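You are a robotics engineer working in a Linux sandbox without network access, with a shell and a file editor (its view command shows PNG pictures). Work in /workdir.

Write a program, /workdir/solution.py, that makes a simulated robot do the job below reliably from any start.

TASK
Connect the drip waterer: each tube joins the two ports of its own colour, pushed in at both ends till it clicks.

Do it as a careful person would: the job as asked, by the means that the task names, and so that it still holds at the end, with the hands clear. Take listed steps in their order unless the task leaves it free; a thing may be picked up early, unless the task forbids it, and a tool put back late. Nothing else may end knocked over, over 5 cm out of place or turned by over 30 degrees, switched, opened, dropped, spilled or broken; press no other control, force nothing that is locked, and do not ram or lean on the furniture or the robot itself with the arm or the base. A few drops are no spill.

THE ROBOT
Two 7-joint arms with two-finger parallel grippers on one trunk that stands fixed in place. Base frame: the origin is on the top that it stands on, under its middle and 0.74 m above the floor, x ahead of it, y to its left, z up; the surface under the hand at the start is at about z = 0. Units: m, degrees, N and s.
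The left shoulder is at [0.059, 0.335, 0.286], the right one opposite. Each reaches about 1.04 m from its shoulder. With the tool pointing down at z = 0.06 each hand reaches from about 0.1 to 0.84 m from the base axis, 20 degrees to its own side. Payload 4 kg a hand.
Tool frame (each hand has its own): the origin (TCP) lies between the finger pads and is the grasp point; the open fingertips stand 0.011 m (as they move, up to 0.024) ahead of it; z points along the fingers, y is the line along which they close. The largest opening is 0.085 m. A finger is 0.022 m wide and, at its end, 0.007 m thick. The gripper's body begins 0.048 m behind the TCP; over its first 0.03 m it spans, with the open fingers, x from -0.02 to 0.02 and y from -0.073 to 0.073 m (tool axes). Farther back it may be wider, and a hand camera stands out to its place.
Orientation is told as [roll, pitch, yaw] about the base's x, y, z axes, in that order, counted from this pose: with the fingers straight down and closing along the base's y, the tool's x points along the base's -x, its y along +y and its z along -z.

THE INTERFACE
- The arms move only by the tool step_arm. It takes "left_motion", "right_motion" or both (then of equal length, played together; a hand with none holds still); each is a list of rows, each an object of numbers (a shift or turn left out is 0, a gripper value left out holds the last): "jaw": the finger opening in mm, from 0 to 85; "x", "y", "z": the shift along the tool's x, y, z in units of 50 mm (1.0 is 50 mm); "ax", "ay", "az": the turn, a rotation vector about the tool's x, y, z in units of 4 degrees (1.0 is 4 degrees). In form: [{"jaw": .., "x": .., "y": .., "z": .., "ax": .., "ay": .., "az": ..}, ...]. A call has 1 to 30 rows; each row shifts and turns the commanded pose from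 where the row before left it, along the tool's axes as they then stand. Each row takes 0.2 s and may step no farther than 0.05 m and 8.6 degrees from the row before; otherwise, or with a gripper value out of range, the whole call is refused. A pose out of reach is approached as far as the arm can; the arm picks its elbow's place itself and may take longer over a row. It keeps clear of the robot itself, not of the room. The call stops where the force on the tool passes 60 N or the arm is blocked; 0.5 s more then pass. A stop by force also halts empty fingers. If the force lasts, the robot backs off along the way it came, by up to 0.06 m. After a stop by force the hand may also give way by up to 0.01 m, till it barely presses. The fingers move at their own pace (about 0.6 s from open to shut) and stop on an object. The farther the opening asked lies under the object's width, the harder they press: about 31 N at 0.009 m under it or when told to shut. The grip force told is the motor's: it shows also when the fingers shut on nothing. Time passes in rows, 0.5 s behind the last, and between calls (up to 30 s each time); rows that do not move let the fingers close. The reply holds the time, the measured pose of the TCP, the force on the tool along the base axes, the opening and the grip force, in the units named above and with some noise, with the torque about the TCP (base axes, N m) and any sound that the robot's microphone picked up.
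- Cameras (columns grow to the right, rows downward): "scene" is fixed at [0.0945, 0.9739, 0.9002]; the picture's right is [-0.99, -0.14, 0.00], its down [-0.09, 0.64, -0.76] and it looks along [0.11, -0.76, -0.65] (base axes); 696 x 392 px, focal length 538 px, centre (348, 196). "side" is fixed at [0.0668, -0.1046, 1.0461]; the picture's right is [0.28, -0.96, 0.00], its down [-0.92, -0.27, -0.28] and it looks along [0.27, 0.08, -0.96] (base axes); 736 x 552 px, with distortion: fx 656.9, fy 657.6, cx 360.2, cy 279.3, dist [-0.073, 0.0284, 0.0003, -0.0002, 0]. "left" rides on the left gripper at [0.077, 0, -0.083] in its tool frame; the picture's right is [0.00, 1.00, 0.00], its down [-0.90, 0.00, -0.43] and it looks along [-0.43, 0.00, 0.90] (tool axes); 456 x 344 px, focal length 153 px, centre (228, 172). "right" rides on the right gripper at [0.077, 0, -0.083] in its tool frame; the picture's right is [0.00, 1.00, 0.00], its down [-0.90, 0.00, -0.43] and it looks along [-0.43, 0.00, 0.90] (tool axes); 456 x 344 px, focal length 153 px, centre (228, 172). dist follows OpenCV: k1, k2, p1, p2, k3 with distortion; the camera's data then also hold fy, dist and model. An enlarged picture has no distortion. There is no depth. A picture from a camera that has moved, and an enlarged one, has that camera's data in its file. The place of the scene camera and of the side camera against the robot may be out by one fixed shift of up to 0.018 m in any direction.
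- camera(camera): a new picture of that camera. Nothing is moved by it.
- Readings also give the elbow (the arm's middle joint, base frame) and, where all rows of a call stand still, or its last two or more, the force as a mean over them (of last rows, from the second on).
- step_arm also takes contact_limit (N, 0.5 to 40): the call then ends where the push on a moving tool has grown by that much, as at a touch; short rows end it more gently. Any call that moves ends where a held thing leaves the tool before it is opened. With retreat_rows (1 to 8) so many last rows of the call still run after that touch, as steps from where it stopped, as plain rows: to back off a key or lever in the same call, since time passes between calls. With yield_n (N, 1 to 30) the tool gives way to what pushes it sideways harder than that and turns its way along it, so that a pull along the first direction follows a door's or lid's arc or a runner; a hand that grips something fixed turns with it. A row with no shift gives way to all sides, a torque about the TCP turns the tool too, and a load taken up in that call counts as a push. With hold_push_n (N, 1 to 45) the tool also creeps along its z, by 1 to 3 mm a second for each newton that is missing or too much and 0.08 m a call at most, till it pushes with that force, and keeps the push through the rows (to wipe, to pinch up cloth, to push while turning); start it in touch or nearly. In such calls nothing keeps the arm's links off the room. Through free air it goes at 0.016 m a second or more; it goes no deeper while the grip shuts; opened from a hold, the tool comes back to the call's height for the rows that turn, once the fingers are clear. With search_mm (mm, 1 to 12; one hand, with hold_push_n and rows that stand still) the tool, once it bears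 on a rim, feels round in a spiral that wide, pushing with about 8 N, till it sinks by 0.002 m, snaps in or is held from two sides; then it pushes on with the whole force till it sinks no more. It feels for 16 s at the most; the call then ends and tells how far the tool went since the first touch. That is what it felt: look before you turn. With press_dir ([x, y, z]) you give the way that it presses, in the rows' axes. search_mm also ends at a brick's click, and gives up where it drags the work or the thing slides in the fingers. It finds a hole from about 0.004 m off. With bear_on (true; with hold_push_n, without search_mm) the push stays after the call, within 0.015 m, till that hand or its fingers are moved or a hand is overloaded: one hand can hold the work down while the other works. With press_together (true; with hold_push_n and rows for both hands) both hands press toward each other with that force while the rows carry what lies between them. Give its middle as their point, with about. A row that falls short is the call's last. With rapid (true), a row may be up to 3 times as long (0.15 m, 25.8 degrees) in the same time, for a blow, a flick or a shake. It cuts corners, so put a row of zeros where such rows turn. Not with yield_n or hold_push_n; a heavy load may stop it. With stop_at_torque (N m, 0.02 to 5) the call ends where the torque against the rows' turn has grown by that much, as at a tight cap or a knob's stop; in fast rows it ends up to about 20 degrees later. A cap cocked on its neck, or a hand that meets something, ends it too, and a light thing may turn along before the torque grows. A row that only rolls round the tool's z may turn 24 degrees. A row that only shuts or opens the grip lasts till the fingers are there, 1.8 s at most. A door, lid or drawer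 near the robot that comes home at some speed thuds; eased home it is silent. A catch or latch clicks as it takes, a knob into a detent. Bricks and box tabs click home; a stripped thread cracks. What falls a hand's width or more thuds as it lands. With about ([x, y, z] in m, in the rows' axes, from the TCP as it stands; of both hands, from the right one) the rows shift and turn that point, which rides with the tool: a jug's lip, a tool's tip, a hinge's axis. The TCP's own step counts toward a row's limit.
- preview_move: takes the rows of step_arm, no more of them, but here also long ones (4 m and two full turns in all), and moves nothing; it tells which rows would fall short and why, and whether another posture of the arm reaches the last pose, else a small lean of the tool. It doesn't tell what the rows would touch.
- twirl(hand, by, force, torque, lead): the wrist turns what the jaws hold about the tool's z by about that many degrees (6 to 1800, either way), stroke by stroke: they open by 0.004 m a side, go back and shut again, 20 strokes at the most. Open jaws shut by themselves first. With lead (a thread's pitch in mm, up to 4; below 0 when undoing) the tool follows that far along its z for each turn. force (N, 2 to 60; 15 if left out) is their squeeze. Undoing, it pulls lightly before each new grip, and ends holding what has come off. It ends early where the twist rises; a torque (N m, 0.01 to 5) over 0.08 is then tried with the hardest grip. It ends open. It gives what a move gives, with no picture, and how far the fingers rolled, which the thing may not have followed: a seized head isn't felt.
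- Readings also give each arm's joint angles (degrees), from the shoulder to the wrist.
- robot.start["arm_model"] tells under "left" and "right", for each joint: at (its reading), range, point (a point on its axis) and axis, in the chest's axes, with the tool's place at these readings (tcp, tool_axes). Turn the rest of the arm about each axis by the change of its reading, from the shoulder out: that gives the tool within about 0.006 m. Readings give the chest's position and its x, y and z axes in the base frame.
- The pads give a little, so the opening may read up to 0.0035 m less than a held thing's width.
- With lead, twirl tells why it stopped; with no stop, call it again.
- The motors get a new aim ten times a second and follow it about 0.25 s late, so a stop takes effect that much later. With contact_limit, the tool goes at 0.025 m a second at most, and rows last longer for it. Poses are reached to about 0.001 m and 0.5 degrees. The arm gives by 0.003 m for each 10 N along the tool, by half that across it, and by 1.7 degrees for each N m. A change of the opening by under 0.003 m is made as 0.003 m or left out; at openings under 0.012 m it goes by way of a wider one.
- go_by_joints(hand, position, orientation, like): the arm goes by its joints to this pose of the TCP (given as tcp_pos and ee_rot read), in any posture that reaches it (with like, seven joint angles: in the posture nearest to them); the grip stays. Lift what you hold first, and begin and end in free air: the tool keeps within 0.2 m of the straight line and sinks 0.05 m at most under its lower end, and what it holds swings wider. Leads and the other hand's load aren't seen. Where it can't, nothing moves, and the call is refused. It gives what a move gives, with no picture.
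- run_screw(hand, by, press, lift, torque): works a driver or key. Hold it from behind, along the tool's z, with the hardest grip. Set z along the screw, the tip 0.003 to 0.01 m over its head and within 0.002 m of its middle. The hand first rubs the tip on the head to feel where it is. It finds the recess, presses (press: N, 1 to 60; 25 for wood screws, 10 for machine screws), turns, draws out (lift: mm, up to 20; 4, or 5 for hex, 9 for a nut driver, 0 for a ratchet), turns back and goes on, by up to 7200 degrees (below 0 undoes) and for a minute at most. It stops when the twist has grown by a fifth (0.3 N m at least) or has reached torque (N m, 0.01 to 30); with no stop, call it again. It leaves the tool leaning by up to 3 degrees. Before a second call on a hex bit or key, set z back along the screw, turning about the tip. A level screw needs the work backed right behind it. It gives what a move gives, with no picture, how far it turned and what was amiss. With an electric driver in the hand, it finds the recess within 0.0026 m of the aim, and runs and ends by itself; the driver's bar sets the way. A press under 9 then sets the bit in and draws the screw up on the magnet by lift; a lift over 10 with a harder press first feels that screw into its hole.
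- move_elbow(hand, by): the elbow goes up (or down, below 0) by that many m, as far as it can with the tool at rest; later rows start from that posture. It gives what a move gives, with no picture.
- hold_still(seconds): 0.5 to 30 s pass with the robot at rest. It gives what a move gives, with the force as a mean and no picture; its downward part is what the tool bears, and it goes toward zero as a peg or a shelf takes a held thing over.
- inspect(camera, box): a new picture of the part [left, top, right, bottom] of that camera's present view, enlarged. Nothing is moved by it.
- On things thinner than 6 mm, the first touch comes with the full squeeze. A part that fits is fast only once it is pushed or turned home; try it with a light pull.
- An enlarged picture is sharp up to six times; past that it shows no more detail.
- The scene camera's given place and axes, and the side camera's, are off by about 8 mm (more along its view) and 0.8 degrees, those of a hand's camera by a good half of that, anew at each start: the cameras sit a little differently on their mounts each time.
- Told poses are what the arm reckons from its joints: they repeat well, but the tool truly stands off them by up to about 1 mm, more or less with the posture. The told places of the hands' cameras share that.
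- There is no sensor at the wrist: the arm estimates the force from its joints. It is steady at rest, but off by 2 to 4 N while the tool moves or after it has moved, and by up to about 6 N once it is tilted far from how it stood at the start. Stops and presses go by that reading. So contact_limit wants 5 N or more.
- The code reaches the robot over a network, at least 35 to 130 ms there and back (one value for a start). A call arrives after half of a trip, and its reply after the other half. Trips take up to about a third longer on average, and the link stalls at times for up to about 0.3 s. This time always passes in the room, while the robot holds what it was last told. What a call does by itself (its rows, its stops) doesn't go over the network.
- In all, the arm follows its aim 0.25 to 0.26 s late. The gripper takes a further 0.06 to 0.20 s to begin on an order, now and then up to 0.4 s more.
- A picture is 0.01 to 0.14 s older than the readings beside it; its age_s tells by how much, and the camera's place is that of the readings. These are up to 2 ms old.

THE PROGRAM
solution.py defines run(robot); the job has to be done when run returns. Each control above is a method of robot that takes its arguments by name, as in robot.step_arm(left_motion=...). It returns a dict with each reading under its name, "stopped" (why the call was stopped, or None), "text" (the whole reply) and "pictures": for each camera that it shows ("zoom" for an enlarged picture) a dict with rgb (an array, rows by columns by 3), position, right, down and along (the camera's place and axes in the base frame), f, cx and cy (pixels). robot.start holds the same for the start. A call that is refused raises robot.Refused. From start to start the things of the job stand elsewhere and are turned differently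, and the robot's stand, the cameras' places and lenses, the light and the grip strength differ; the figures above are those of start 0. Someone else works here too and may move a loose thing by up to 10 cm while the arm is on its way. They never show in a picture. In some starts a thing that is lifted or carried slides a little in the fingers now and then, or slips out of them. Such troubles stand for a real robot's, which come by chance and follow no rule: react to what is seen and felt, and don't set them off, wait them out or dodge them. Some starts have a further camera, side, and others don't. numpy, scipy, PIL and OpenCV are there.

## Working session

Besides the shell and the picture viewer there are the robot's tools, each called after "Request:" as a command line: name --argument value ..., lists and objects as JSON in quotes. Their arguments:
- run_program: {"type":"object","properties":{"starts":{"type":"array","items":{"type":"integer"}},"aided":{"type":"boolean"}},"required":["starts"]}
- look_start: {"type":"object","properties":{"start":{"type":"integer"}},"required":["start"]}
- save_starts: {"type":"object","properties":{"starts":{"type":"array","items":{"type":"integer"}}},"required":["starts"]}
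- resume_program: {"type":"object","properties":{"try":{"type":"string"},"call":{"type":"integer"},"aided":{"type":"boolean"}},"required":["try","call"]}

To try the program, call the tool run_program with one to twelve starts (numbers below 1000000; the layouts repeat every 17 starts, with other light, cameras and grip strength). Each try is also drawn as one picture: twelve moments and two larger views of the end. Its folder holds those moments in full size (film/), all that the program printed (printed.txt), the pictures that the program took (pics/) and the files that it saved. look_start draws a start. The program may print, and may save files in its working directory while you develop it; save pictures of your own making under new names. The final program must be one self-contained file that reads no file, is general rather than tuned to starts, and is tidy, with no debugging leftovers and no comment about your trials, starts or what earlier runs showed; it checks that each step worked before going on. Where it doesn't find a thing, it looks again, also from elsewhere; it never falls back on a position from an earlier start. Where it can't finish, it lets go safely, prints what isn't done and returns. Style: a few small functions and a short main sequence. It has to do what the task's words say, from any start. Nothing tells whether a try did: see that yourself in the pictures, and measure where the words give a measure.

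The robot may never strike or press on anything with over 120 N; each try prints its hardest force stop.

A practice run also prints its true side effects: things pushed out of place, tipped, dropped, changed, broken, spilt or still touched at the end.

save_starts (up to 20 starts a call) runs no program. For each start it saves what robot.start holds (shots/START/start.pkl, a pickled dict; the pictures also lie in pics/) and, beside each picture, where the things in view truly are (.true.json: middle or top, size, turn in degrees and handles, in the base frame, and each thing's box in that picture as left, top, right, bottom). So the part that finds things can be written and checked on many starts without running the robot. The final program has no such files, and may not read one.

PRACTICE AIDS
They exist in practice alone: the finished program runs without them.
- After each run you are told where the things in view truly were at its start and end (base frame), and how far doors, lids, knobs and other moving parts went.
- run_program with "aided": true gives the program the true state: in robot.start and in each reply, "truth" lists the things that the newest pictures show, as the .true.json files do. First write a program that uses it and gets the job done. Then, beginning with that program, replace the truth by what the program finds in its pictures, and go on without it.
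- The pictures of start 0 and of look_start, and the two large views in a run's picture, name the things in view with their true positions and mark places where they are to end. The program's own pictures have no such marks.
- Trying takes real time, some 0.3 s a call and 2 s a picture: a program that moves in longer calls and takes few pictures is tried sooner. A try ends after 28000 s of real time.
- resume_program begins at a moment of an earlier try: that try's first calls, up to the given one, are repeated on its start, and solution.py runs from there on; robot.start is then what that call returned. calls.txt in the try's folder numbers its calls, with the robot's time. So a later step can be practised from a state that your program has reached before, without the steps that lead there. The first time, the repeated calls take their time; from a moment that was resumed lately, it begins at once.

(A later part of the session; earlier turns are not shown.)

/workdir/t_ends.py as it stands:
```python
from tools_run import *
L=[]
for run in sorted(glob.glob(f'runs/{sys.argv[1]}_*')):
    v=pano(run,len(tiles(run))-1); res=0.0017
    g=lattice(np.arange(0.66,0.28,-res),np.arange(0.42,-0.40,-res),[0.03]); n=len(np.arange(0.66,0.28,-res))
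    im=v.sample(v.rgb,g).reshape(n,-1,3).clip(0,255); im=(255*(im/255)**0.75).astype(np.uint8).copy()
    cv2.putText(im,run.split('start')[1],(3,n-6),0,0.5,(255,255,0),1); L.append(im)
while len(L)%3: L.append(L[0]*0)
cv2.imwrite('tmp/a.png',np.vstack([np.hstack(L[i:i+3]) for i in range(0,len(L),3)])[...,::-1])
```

Request:
run_program --starts '[380,381,382,384,385,390,400,407,1003,20012,345678,999001]'

```text
start 380: the program ran to its end; ended at 703 s after 487 calls; force stops 0; side effects: none; picture: runs/069_start380/film.png
truly, at the start (base frame, m): red tube middle [0.193, 0.015, 0.003]; red coupler middle [0.201, 0.294, 0.007], turned -4.0 degrees; red coupler middle [0.185, -0.264, 0.007], turned -4.0 degrees; blue tube middle [0.293, 0.112, 0.003]; blue coupler middle [0.328, 0.359, 0.007], turned -10.0 degrees; blue coupler middle [0.257, -0.135, 0.007], turned -10.0 degrees; green tube middle [0.332, -0.193, 0.004]; green coupler middle [0.338, -0.008, 0.007], turned -3.0 degrees; green coupler middle [0.326, -0.377, 0.007], turned -3.0 degrees; yellow tube middle [0.437, -0.133, 0.004]; yellow coupler middle [0.422, 0.021, 0.007], turned 4.0 degrees; yellow coupler middle [0.452, -0.286, 0.007], turned 4.0 degrees; white tube middle [0.405, 0.074, 0.004]; white coupler middle [0.41, 0.218, 0.007], turned -3.0 degrees; white coupler middle [0.399, -0.07, 0.007], turned -4.0 degrees; water canister middle [0.573, 0.144, 0.083], turned -94.0 degrees
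truly, at the end (base frame, m): red tube middle [0.372, 0.146, 0.017]; red coupler middle [0.482, 0.35, 0.036], turned -87.0 degrees; red coupler middle [0.469, -0.055, 0.035], turned -7.0 degrees; blue tube middle [0.367, 0.122, 0.014]; blue coupler middle [0.487, 0.27, 0.036], turned 99.0 degrees; blue coupler middle [0.469, -0.015, 0.036], turned -23.0 degrees; green tube middle [0.389, -0.214, 0.023]; green coupler middle [0.469, -0.095, 0.036], turned 174.0 degrees; green coupler middle [0.467, -0.325, 0.036], turned -86.0 degrees; yellow tube middle [0.39, -0.198, 0.019]; yellow coupler middle [0.469, -0.135, 0.036], turned -102.0 degrees; yellow coupler middle [0.467, -0.245, 0.036], turned -85.0 degrees; white tube middle [0.387, 0.08, 0.028]; white coupler middle [0.448, 0.152, 0.036], turned 86.0 degrees; white coupler middle [0.469, 0.025, 0.036], turned 98.0 degrees
Every tube has clicked home at both ends.

start 381: the program ran to its end; ended at 901 s after 588 calls; force stops 0; side effects: none; picture: runs/069_start381/film.png
truly, at the start (base frame, m): red tube middle [0.19, 0.05, 0.003]; red coupler middle [0.142, 0.326, 0.007], turned 8.0 degrees; red coupler middle [0.238, -0.225, 0.007], turned 8.0 degrees; blue tube middle [0.366, 0.148, 0.003]; blue coupler middle [0.424, 0.391, 0.007], turned -15.0 degrees; blue coupler middle [0.308, -0.095, 0.007], turned -16.0 degrees; green tube middle [0.425, -0.081, 0.004]; green coupler middle [0.418, 0.103, 0.007], turned 1.0 degrees; green coupler middle [0.433, -0.265, 0.007], turned 1.0 degrees; yellow tube middle [0.387, -0.214, 0.004]; yellow coupler middle [0.386, -0.059, 0.007], turned -1.0 degrees; yellow coupler middle [0.388, -0.368, 0.007], turned -1.0 degrees; white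 tube middle [0.309, 0.151, 0.004]; white coupler middle [0.313, 0.296, 0.007], turned -3.0 degrees; white coupler middle [0.305, 0.007, 0.007], turned -3.0 degrees; water canister middle [0.57, 0.152, 0.083], turned -88.0 degrees
truly, at the end (base frame, m): red tube middle [0.371, 0.141, 0.017]; red coupler middle [0.48, 0.35, 0.036], turned -79.0 degrees; red coupler middle [0.469, -0.055, 0.036], turned 4.0 degrees; blue tube middle [0.371, 0.126, 0.014]; blue coupler middle [0.496, 0.272, 0.035], turned 114.0 degrees; blue coupler middle [0.469, -0.015, 0.036], turned 10.0 degrees; green tube middle [0.42, -0.201, 0.017]; green coupler middle [0.469, -0.095, 0.036], turned -104.0 degrees; green coupler middle [0.537, -0.282, 0.036], turned -94.0 degrees; yellow tube middle [0.435, -0.191, 0.023]; yellow coupler middle [0.469, -0.135, 0.036], turned 171.0 degrees; yellow coupler middle [0.546, -0.202, 0.036], turned 86.0 degrees; white tube middle [0.385, 0.076, 0.024]; white coupler middle [0.445, 0.148, 0.036], turned -95.0 degrees; white coupler middle [0.469, 0.025, 0.036], turned 2.0 degrees
Setback: the right arm found no way: it found no way there; nothing moved
Every tube has clicked home at both ends.

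start 382: the program ran to its end; ended at 830 s after 571 calls; force stops 0; side effects: none; picture: runs/069_start382/film.png
truly, at the start (base frame, m): red tube middle [0.278, 0.136, 0.003]; red coupler middle [0.225, 0.41, 0.007], turned 12.0 degrees; red coupler middle [0.296, -0.142, 0.007], turned -8.0 degrees; blue tube middle [0.262, -0.067, 0.003]; blue coupler middle [0.262, 0.182, 0.007], turned -2.0 degrees; blue coupler middle [0.262, -0.317, 0.007], turned -2.0 degrees; green tube middle [0.381, -0.145, 0.004]; green coupler middle [0.318, 0.028, 0.007], turned 21.0 degrees; green coupler middle [0.445, -0.317, 0.007], turned 22.0 degrees; yellow tube middle [0.365, -0.189, 0.006]; yellow coupler middle [0.408, -0.041, 0.008], turned 68.0 degrees; yellow coupler middle [0.348, -0.342, 0.007], turned -7.0 degrees; white tube middle [0.395, 0.09, 0.004]; white coupler middle [0.36, 0.23, 0.007], turned 9.0 degrees; white coupler middle [0.43, -0.051, 0.007], turned 7.0 degrees; silver dragon planter middle [0.575, -0.286, 0.077], turned -93.0 degrees
truly, at the end (base frame, m): red tube middle [0.368, 0.128, 0.015]; red coupler middle [0.482, 0.341, 0.036], turned -64.0 degrees; red coupler middle [0.469, -0.055, 0.036], turned -79.0 degrees; blue tube middle [0.38, 0.123, 0.015]; blue coupler middle [0.514, 0.268, 0.036], turned 119.0 degrees; blue coupler middle [0.469, -0.015, 0.036], turned 77.0 degrees; green tube middle [0.403, -0.214, 0.023]; green coupler middle [0.469, -0.095, 0.035], turned -172.0 degrees; green coupler middle [0.497, -0.322, 0.036], turned -93.0 degrees; yellow tube middle [0.409, -0.202, 0.019]; yellow coupler middle [0.469, -0.135, 0.035], turned -176.0 degrees; yellow coupler middle [0.502, -0.242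, 0.036], turned -84.0 degrees; white tube middle [0.399, 0.081, 0.025]; white coupler middle [0.475, 0.142, 0.036], turned -97.0 degrees; white coupler middle [0.469, 0.025, 0.036], turned 13.0 degrees
Every tube has clicked home at both ends.

start 384: the program ran to its end; ended at 869 s after 577 calls; force stops 0; side effects: none; picture: runs/069_start384/film.png
truly, at the start (base frame, m): red tube middle [0.254, 0.12, 0.003]; red coupler middle [0.245, 0.399, 0.007], turned 0.0 degrees; red coupler middle [0.263, -0.16, 0.007], turned 0.0 degrees; blue tube middle [0.293, 0.045, 0.003]; blue coupler middle [0.29, 0.295, 0.007], turned -1.0 degrees; blue coupler middle [0.295, -0.204, 0.007], turned -2.0 degrees; green tube middle [0.374, -0.111, 0.004]; green coupler middle [0.43, 0.065, 0.007], turned -19.0 degrees; green coupler middle [0.318, -0.287, 0.007], turned -20.0 degrees; yellow tube middle [0.386, -0.242, 0.004]; yellow coupler middle [0.364, -0.089, 0.008], turned 97.0 degrees; yellow coupler middle [0.407, -0.395, 0.007], turned 6.0 degrees; white tube middle [0.364, 0.156, 0.004]; white coupler middle [0.348, 0.299, 0.007], turned 5.0 degrees; white coupler middle [0.378, 0.012, 0.007], turned 5.0 degrees; water canister middle [0.596, 0.13, 0.083], turned -103.0 degrees
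truly, at the end (base frame, m): red tube middle [0.371, 0.149, 0.017]; red coupler middle [0.47, 0.361, 0.036], turned 98.0 degrees; red coupler middle [0.469, -0.055, 0.036], turned -39.0 degrees; blue tube middle [0.364, 0.131, 0.013]; blue coupler middle [0.476, 0.281, 0.036], turned 104.0 degrees; blue coupler middle [0.469, -0.015, 0.036], turned -12.0 degrees; green tube middle [0.412, -0.214, 0.02]; green coupler middle [0.469, -0.095, 0.036], turned -102.0 degrees; green coupler middle [0.514, -0.311, 0.036], turned -87.0 degrees; yellow tube middle [0.414, -0.201, 0.023]; yellow coupler middle [0.469, -0.135, 0.036], turned -180.0 degrees; yellow coupler middle [0.511, -0.231, 0.036], turned -79.0 degrees; white tube middle [0.401, 0.094, 0.024]; white coupler middle [0.474, 0.158, 0.036], turned -107.0 degrees; white coupler middle [0.469, 0.025, 0.036], turned -23.0 degrees
Setback: the coupler has got away from between the fingers
Setback: the fingers shut to 0.0 mm
Every tube has clicked home at both ends.

start 385: the program ran to its end; ended at 904 s after 579 calls; force stops 0; side effects: none; picture: runs/069_start385/film.png
truly, at the start (base frame, m): red tube middle [0.209, 0.078, 0.003]; red coupler middle [0.182, 0.356, 0.007], turned 4.0 degrees; red coupler middle [0.236, -0.2, 0.007], turned 3.0 degrees; blue tube middle [0.371, 0.011, 0.003]; blue coupler middle [0.327, 0.257, 0.007], turned 8.0 degrees; blue coupler middle [0.415, -0.234, 0.007], turned 8.0 degrees; green tube middle [0.43, -0.236, 0.004]; green coupler middle [0.409, -0.053, 0.007], turned 5.0 degrees; green coupler middle [0.451, -0.42, 0.007], turned 5.0 degrees; yellow tube middle [0.46, -0.077, 0.004]; yellow coupler middle [0.438, 0.076, 0.007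], turned 7.0 degrees; yellow coupler middle [0.482, -0.23, 0.007], turned 7.0 degrees; white tube middle [0.364, 0.243, 0.004]; white coupler middle [0.353, 0.387, 0.007], turned 3.0 degrees; white coupler middle [0.374, 0.099, 0.007], turned 3.0 degrees; water canister middle [0.624, 0.156, 0.083], turned -87.0 degrees
truly, at the end (base frame, m): red tube middle [0.368, 0.147, 0.017]; red coupler middle [0.469, 0.353, 0.036], turned 107.0 degrees; red coupler middle [0.469, -0.055, 0.036], turned -38.0 degrees; blue tube middle [0.36, 0.13, 0.013]; blue coupler middle [0.47, 0.273, 0.036], turned -94.0 degrees; blue coupler middle [0.469, -0.015, 0.035], turned -21.0 degrees; green tube middle [0.405, -0.21, 0.017]; green coupler middle [0.469, -0.095, 0.036], turned -168.0 degrees; green coupler middle [0.502, -0.312, 0.036], turned -90.0 degrees; yellow tube middle [0.412, -0.195, 0.023]; yellow coupler middle [0.469, -0.135, 0.036], turned -54.0 degrees; yellow coupler middle [0.511, -0.232, 0.036], turned 82.0 degrees; white tube middle [0.411, 0.087, 0.026]; white coupler middle [0.498, 0.149, 0.036], turned -164.0 degrees; white coupler middle [0.469, 0.025, 0.036], turned 88.0 degrees
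Every tube has clicked home at both ends.

start 390: the program ran to its end; ended at 906 s after 587 calls; force stops 0; side effects: none; picture: runs/069_start390/film.png
truly, at the start (base frame, m): red tube middle [0.241, 0.073, 0.003]; red coupler middle [0.268, 0.351, 0.007], turned -8.0 degrees; red coupler middle [0.194, -0.202, 0.007], turned -8.0 degrees; blue tube middle [0.239, -0.018, 0.006]; blue coupler middle [0.213, 0.23, 0.007], turned 110.0 degrees; blue coupler middle [0.272, -0.264, 0.007], turned 4.0 degrees; green tube middle [0.369, -0.248, 0.004]; green coupler middle [0.333, -0.067, 0.007], turned 10.0 degrees; green coupler middle [0.405, -0.429, 0.007], turned 10.0 degrees; yellow tube middle [0.439, -0.145, 0.004]; yellow coupler middle [0.451, 0.009, 0.007], turned -6.0 degrees; yellow coupler middle [0.426, -0.299, 0.007], turned -6.0 degrees; white tube middle [0.241, 0.11, 0.006]; white coupler middle [0.309, 0.237, 0.007], turned 131.0 degrees; white coupler middle [0.177, -0.018, 0.007], turned -23.0 degrees; water canister middle [0.555, 0.14, 0.083], turned -94.0 degrees
truly, at the end (base frame, m): red tube middle [0.42, 0.162, 0.021]; red coupler middle [0.557, 0.371, 0.036], turned -81.0 degrees; red coupler middle [0.469, -0.054, 0.036], turned -82.0 degrees; blue tube middle [0.419, 0.133, 0.026]; blue coupler middle [0.564, 0.291, 0.036], turned 97.0 degrees; blue coupler middle [0.469, -0.015, 0.036], turned 2.0 degrees; green tube middle [0.468, -0.219, 0.026]; green coupler middle [0.469, -0.095, 0.036], turned -158.0 degrees; green coupler middle [0.606, -0.28, 0.036], turned -61.0 degrees; yellow tube middle [0.458, -0.205, 0.025]; yellow coupler middle [0.469, -0.135, 0.036], turned -101.0 degrees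; yellow coupler middle [0.569, -0.209, 0.036], turned -54.0 degrees; white tube middle [0.385, 0.069, 0.022]; white coupler middle [0.43, 0.15, 0.036], turned -97.0 degrees; white coupler middle [0.469, 0.025, 0.036], turned 77.0 degrees
Every tube has clicked home at both ends.

start 400: the program ran to its end; ended at 789 s after 510 calls; force stops 0; side effects: none; picture: runs/069_start400/film.png
truly, at the start (base frame, m): red tube middle [0.226, -0.047, 0.003]; red coupler middle [0.248, 0.232, 0.007], turned -6.0 degrees; red coupler middle [0.205, -0.326, 0.007], turned -7.0 degrees; blue tube middle [0.277, 0.1, 0.003]; blue coupler middle [0.291, 0.349, 0.007], turned -5.0 degrees; blue coupler middle [0.263, -0.149, 0.007], turned -5.0 degrees; green tube middle [0.33, -0.212, 0.004]; green coupler middle [0.295, -0.031, 0.007], turned 9.0 degrees; green coupler middle [0.364, -0.393, 0.007], turned 9.0 degrees; yellow tube middle [0.454, -0.271, 0.004]; yellow coupler middle [0.433, -0.118, 0.007], turned 7.0 degrees; yellow coupler middle [0.476, -0.424, 0.007], turned 7.0 degrees; white tube middle [0.406, 0.166, 0.004]; white coupler middle [0.429, 0.309, 0.007], turned -11.0 degrees; white coupler middle [0.382, 0.024, 0.007], turned -11.0 degrees; water canister middle [0.602, 0.147, 0.083], turned -85.0 degrees
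truly, at the end (base frame, m): red tube middle [0.359, 0.124, 0.014]; red coupler middle [0.467, 0.336, 0.036], turned -71.0 degrees; red coupler middle [0.469, -0.055, 0.035], turned -5.0 degrees; blue tube middle [0.373, 0.107, 0.014]; blue coupler middle [0.498, 0.262, 0.036], turned 116.0 degrees; blue coupler middle [0.469, -0.015, 0.036], turned 11.0 degrees; green tube middle [0.389, -0.206, 0.018]; green coupler middle [0.469, -0.095, 0.035], turned -168.0 degrees; green coupler middle [0.471, -0.316, 0.036], turned -97.0 degrees; yellow tube middle [0.398, -0.193, 0.023]; yellow coupler middle [0.469, -0.135, 0.036], turned -176.0 degrees; yellow coupler middle [0.485, -0.237, 0.036], turned -91.0 degrees; white tube middle [0.399, 0.073, 0.026]; white coupler middle [0.477, 0.136, 0.036], turned -88.0 degrees; white coupler middle [0.469, 0.025, 0.036], turned -1.0 degrees
Every tube has clicked home at both ends.

start 407: the program ran to its end; ended at 919 s after 576 calls; force stops 0; side effects: none; picture: runs/069_start407/film.png
truly, at the start (base frame, m): red tube middle [0.241, 0.073, 0.003]; red coupler middle [0.268, 0.351, 0.007], turned -8.0 degrees; red coupler middle [0.194, -0.202, 0.007], turned -8.0 degrees; blue tube middle [0.239, -0.018, 0.006]; blue coupler middle [0.213, 0.23, 0.007], turned 110.0 degrees; blue coupler middle [0.272, -0.264, 0.007], turned 4.0 degrees; green tube middle [0.369, -0.248, 0.004]; green coupler middle [0.333, -0.067, 0.007], turned 10.0 degrees; green coupler middle [0.405, -0.429, 0.007], turned 10.0 degrees; yellow tube middle [0.439, -0.145, 0.004]; yellow coupler middle [0.451, 0.009, 0.007], turned -6.0 degrees; yellow coupler middle [0.426, -0.299, 0.007], turned -6.0 degrees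; white tube middle [0.241, 0.11, 0.006]; white coupler middle [0.309, 0.236, 0.007], turned 131.0 degrees; white coupler middle [0.177, -0.018, 0.007], turned -23.0 degrees; water canister middle [0.555, 0.14, 0.083], turned -94.0 degrees
truly, at the end (base frame, m): red tube middle [0.419, 0.162, 0.021]; red coupler middle [0.555, 0.371, 0.036], turned -83.0 degrees; red coupler middle [0.469, -0.055, 0.036], turned -82.0 degrees; blue tube middle [0.417, 0.132, 0.026]; blue coupler middle [0.562, 0.291, 0.036], turned 97.0 degrees; blue coupler middle [0.469, -0.015, 0.036], turned -2.0 degrees; green tube middle [0.469, -0.217, 0.02]; green coupler middle [0.469, -0.095, 0.036], turned -177.0 degrees; green coupler middle [0.603, -0.276, 0.036], turned -61.0 degrees; yellow tube middle [0.454, -0.206, 0.025]; yellow coupler middle [0.469, -0.135, 0.036], turned -86.0 degrees; yellow coupler middle [0.568, -0.204, 0.036], turned -56.0 degrees; white tube middle [0.385, 0.07, 0.022]; white coupler middle [0.43, 0.15, 0.036], turned -95.0 degrees; white coupler middle [0.469, 0.025, 0.036], turned 80.0 degrees
Every tube has clicked home at both ends.

start 1003: the program ran to its end; ended at 746 s after 492 calls; force stops 0; side effects: none; picture: runs/069_start1003/film.png
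truly, at the start (base frame, m): red tube middle [0.183, 0.018, 0.003]; red coupler middle [0.209, 0.297, 0.007], turned -7.0 degrees; red coupler middle [0.157, -0.26, 0.007], turned -7.0 degrees; blue tube middle [0.265, -0.01, 0.003]; blue coupler middle [0.286, 0.239, 0.007], turned -7.0 degrees; blue coupler middle [0.244, -0.258, 0.007], turned -7.0 degrees; green tube middle [0.349, -0.223, 0.004]; green coupler middle [0.324, -0.04, 0.007], turned 6.0 degrees; green coupler middle [0.375, -0.406, 0.007], turned 6.0 degrees; yellow tube middle [0.407, -0.216, 0.004]; yellow coupler middle [0.365, -0.067, 0.007], turned 15.0 degrees; yellow coupler middle [0.449, -0.365, 0.007], turned 15.0 degrees; white tube middle [0.346, 0.234, 0.004]; white coupler middle [0.293, 0.368, 0.007], turned 20.0 degrees; white coupler middle [0.398, 0.099, 0.007], turned 20.0 degrees; silver dragon planter middle [0.558, -0.276, 0.077], turned -78.0 degrees
truly, at the end (base frame, m): red tube middle [0.354, 0.135, 0.017]; red coupler middle [0.454, 0.343, 0.036], turned -76.0 degrees; red coupler middle [0.469, -0.055, 0.035], turned -16.0 degrees; blue tube middle [0.358, 0.112, 0.014]; blue coupler middle [0.471, 0.265, 0.036], turned -80.0 degrees; blue coupler middle [0.469, -0.015, 0.035], turned -2.0 degrees; green tube middle [0.406, -0.224, 0.017]; green coupler middle [0.469, -0.095, 0.036], turned -166.0 degrees; green coupler middle [0.492, -0.331, 0.036], turned -76.0 degrees; yellow tube middle [0.406, -0.22, 0.019]; yellow coupler middle [0.469, -0.135, 0.036], turned -173.0 degrees; yellow coupler middle [0.475, -0.253, 0.036], turned -74.0 degrees; white tube middle [0.411, 0.09, 0.025]; white coupler middle [0.496, 0.151, 0.036], turned -107.0 degrees; white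 coupler middle [0.469, 0.025, 0.035], turned -21.0 degrees
Every tube has clicked home at both ends.

start 20012: the program ran to its end; ended at 778 s after 524 calls; force stops 0; side effects: none; picture: runs/069_start20012/film.png
truly, at the start (base frame, m): red tube middle [0.218, 0.072, 0.003]; red coupler middle [0.229, 0.352, 0.007], turned -4.0 degrees; red coupler middle [0.207, -0.207, 0.007], turned -4.0 degrees; blue tube middle [0.287, 0.074, 0.003]; blue coupler middle [0.287, 0.324, 0.007], turned -2.0 degrees; blue coupler middle [0.287, -0.175, 0.007], turned -2.0 degrees; green tube middle [0.326, -0.155, 0.004]; green coupler middle [0.319, 0.029, 0.007], turned 8.0 degrees; green coupler middle [0.337, -0.339, 0.007], turned 3.0 degrees; yellow tube middle [0.342, -0.202, 0.006]; yellow coupler middle [0.297, -0.055, 0.008], turned 98.0 degrees; yellow coupler middle [0.381, -0.351, 0.007], turned 11.0 degrees; white tube middle [0.342, 0.243, 0.004]; white coupler middle [0.32, 0.386, 0.007], turned 8.0 degrees; white coupler middle [0.364, 0.1, 0.007], turned 7.0 degrees; water canister middle [0.614, 0.133, 0.083], turned -90.0 degrees
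truly, at the end (base frame, m): red tube middle [0.394, 0.133, 0.014]; red coupler middle [0.534, 0.332, 0.036], turned -83.0 degrees; red coupler middle [0.469, -0.055, 0.036], turned 11.0 degrees; blue tube middle [0.405, 0.128, 0.015]; blue coupler middle [0.56, 0.257, 0.036], turned 107.0 degrees; blue coupler middle [0.469, -0.015, 0.036], turned 10.0 degrees; green tube middle [0.387, -0.207, 0.018]; green coupler middle [0.469, -0.095, 0.035], turned 165.0 degrees; green coupler middle [0.465, -0.32, 0.036], turned -100.0 degrees; yellow tube middle [0.395, -0.193, 0.022]; yellow coupler middle [0.469, -0.135, 0.035], turned 175.0 degrees; yellow coupler middle [0.48, -0.242, 0.036], turned -91.0 degrees; white tube middle [0.405, 0.077, 0.024]; white coupler middle [0.489, 0.133, 0.035], turned -103.0 degrees; white coupler middle [0.469, 0.025, 0.035], turned 13.0 degrees
Every tube has clicked home at both ends.

start 345678: the program ran to its end; ended at 716 s after 492 calls; force stops 0; side effects: none; picture: runs/069_start345678/film.png
truly, at the start (base frame, m): red tube middle [0.183, 0.018, 0.003]; red coupler middle [0.209, 0.297, 0.007], turned -7.0 degrees; red coupler middle [0.157, -0.26, 0.007], turned -7.0 degrees; blue tube middle [0.265, -0.01, 0.003]; blue coupler middle [0.286, 0.239, 0.007], turned -7.0 degrees; blue coupler middle [0.244, -0.258, 0.007], turned -7.0 degrees; green tube middle [0.349, -0.223, 0.004]; green coupler middle [0.324, -0.04, 0.007], turned 6.0 degrees; green coupler middle [0.375, -0.406, 0.007], turned 6.0 degrees; yellow tube middle [0.407, -0.216, 0.004]; yellow coupler middle [0.365, -0.067, 0.007], turned 15.0 degrees; yellow coupler middle [0.449, -0.365, 0.007], turned 15.0 degrees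; white tube middle [0.346, 0.234, 0.004]; white coupler middle [0.293, 0.368, 0.007], turned 20.0 degrees; white coupler middle [0.398, 0.099, 0.007], turned 20.0 degrees; silver dragon planter middle [0.558, -0.276, 0.077], turned -78.0 degrees
truly, at the end (base frame, m): red tube middle [0.355, 0.136, 0.016]; red coupler middle [0.454, 0.343, 0.036], turned -80.0 degrees; red coupler middle [0.469, -0.055, 0.036], turned -4.0 degrees; blue tube middle [0.358, 0.112, 0.014]; blue coupler middle [0.471, 0.265, 0.036], turned -77.0 degrees; blue coupler middle [0.469, -0.015, 0.035], turned -5.0 degrees; green tube middle [0.405, -0.223, 0.026]; green coupler middle [0.469, -0.095, 0.036], turned -167.0 degrees; green coupler middle [0.492, -0.331, 0.036], turned -74.0 degrees; yellow tube middle [0.397, -0.208, 0.02]; yellow coupler middle [0.469, -0.135, 0.036], turned 173.0 degrees; yellow coupler middle [0.475, -0.253, 0.036], turned -77.0 degrees; white tube middle [0.411, 0.09, 0.025]; white coupler middle [0.496, 0.151, 0.036], turned -100.0 degrees; white coupler middle [0.469, 0.025, 0.036], turned -3.0 degrees
Every tube has clicked home at both ends.

start 999001: the program ran to its end; ended at 786 s after 541 calls; force stops 0; side effects: none; picture: runs/069_start999001/film.png
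truly, at the start (base frame, m): red tube middle [0.265, 0.091, 0.003]; red coupler middle [0.278, 0.37, 0.007], turned -5.0 degrees; red coupler middle [0.253, -0.188, 0.007], turned -5.0 degrees; blue tube middle [0.345, 0.008, 0.003]; blue coupler middle [0.347, 0.257, 0.007], turned -2.0 degrees; blue coupler middle [0.314, -0.238, 0.007], turned -20.0 degrees; green tube middle [0.297, -0.145, 0.004]; green coupler middle [0.317, 0.038, 0.007], turned -4.0 degrees; green coupler middle [0.279, -0.328, 0.007], turned -5.0 degrees; yellow tube middle [0.377, -0.231, 0.004]; yellow coupler middle [0.431, -0.086, 0.007], turned -22.0 degrees; yellow coupler middle [0.323, -0.375, 0.007], turned -22.0 degrees; white tube middle [0.384, 0.168, 0.004]; white coupler middle [0.398, 0.312, 0.007], turned -7.0 degrees; white coupler middle [0.369, 0.024, 0.007], turned -7.0 degrees; water canister middle [0.572, 0.139, 0.083], turned -89.0 degrees
truly, at the end (base frame, m): red tube middle [0.404, 0.145, 0.017]; red coupler middle [0.546, 0.341, 0.036], turned -76.0 degrees; red coupler middle [0.469, -0.055, 0.035], turned -19.0 degrees; blue tube middle [0.406, 0.123, 0.014]; blue coupler middle [0.559, 0.262, 0.036], turned 105.0 degrees; blue coupler middle [0.469, -0.015, 0.036], turned -6.0 degrees; green tube middle [0.373, -0.209, 0.024]; green coupler middle [0.469, -0.095, 0.036], turned -179.0 degrees; green coupler middle [0.435, -0.328, 0.036], turned -91.0 degrees; yellow tube middle [0.378, -0.191, 0.02]; yellow coupler middle [0.469, -0.135, 0.036], turned -173.0 degrees; yellow coupler middle [0.443, -0.248, 0.036], turned -93.0 degrees; white tube middle [0.385, 0.071, 0.023]; white coupler middle [0.447, 0.136, 0.036], turned -94.0 degrees; white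 coupler middle [0.469, 0.025, 0.036], turned 82.0 degrees
Setback: the coupler sits askew in the fingers
Every tube has clicked home at both ends.
```

```bash
cd /workdir; python t_ends.py 069; cmp solution.py tmp/final_068.py && echo same; cat runs/06[89]_*/printed.txt | grep -v "^Every" | sort | uniq -c; grep -l Setback runs/06[89]_*/printed.txt | wc -l; grep -n -E "open\(|import os|pickle|truth|\.json" solution.py; grep -n "^ *#" solution.py | cut -c1-150
```

```text
same
      5 Setback: the coupler has got away from between the fingers
      1 Setback: the coupler sits askew in the fingers
      2 Setback: the fingers met something on their way down
      1 Setback: the fingers shut to 0.0 mm
      1 Setback: the left planter did not come along
      1 Setback: the right arm found no way: it found no way there; nothing moved
6
304:def shows_open(view, station, colour):
1173:        for colour in [colour for colour in station.joined if shows_open(view, station, colour)]:
18:# Hue and its spread for each tube, shortest first, so that later tubes lie round the earlier ones.
25:# How a coupler sits in the fingers: its middle in the tool's axes, and the tilt of the hand at which it is level.
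33:# ---------------------------------------------------------------- geometry
145:# ---------------------------------------------------------------- seeing
518:# ---------------------------------------------------------------- moving
520:# How far out each elbow is at ease, and how far it may go: there is a wall on the right.
691:# ---------------------------------------------------------------- planning
694:# From where a hand looks at the pump's rings to calibrate its camera: (yaw, tilt, back, up).
696:# The work area has a wall on its right, and low things stand about on its left.
703:# How far back from a planter's face its rim is taken, and at what tilt.
708:# How a hand takes something from the table: floor is the height of what lies under its fingertips.
723:        # Couplers left in a port without a click, and those of which one was heard to pop loose, as (station, colour).
1008:# ---------------------------------------------------------------- handling a coupler
1089:# ---------------------------------------------------------------- the job
1098:    # Looking
1206:    # Handling
1325:    # Whole steps
```

View /workdir/tmp/a.png

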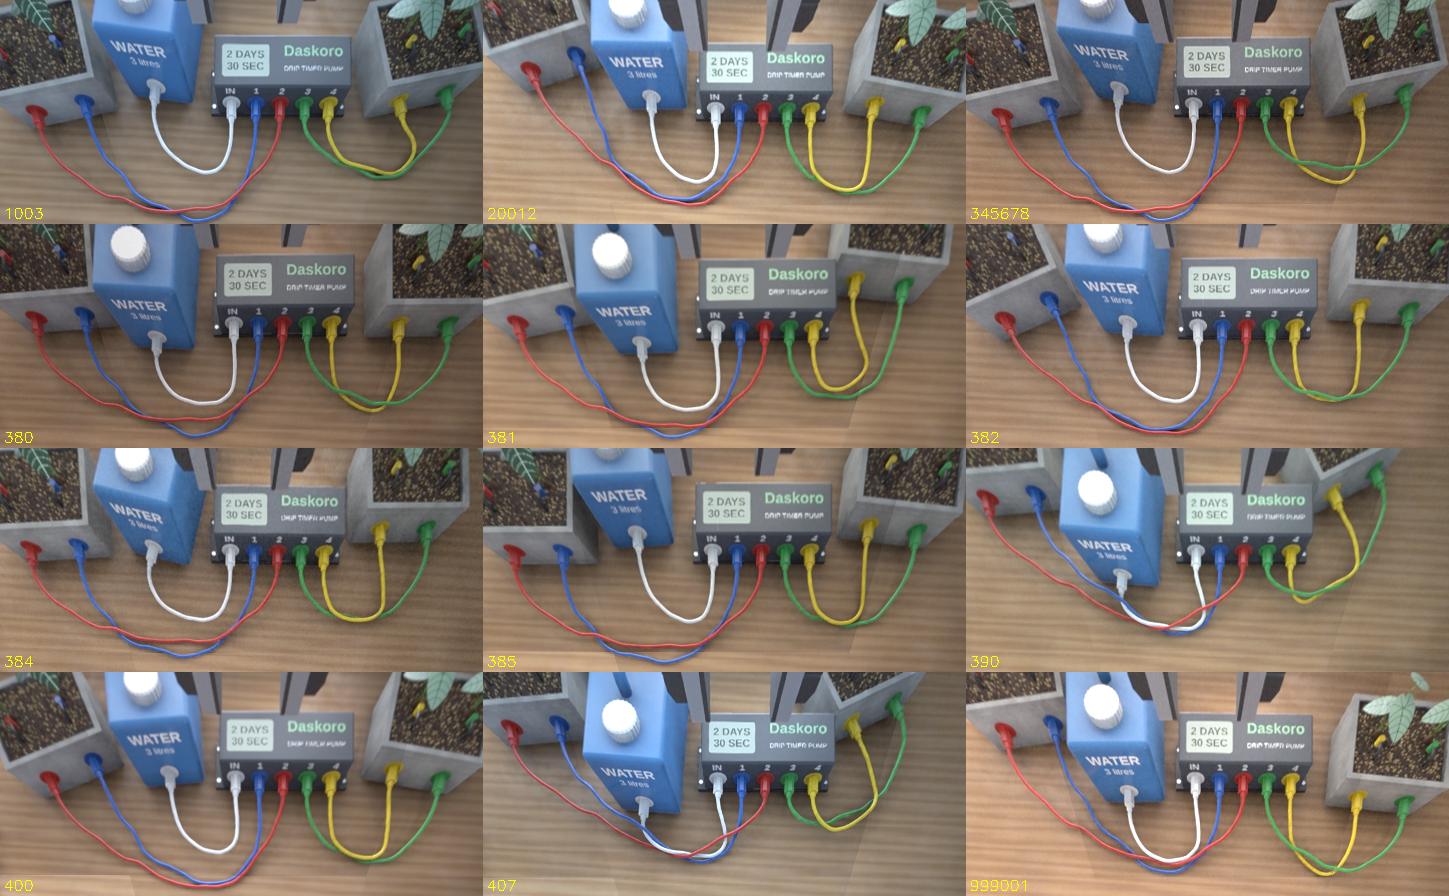

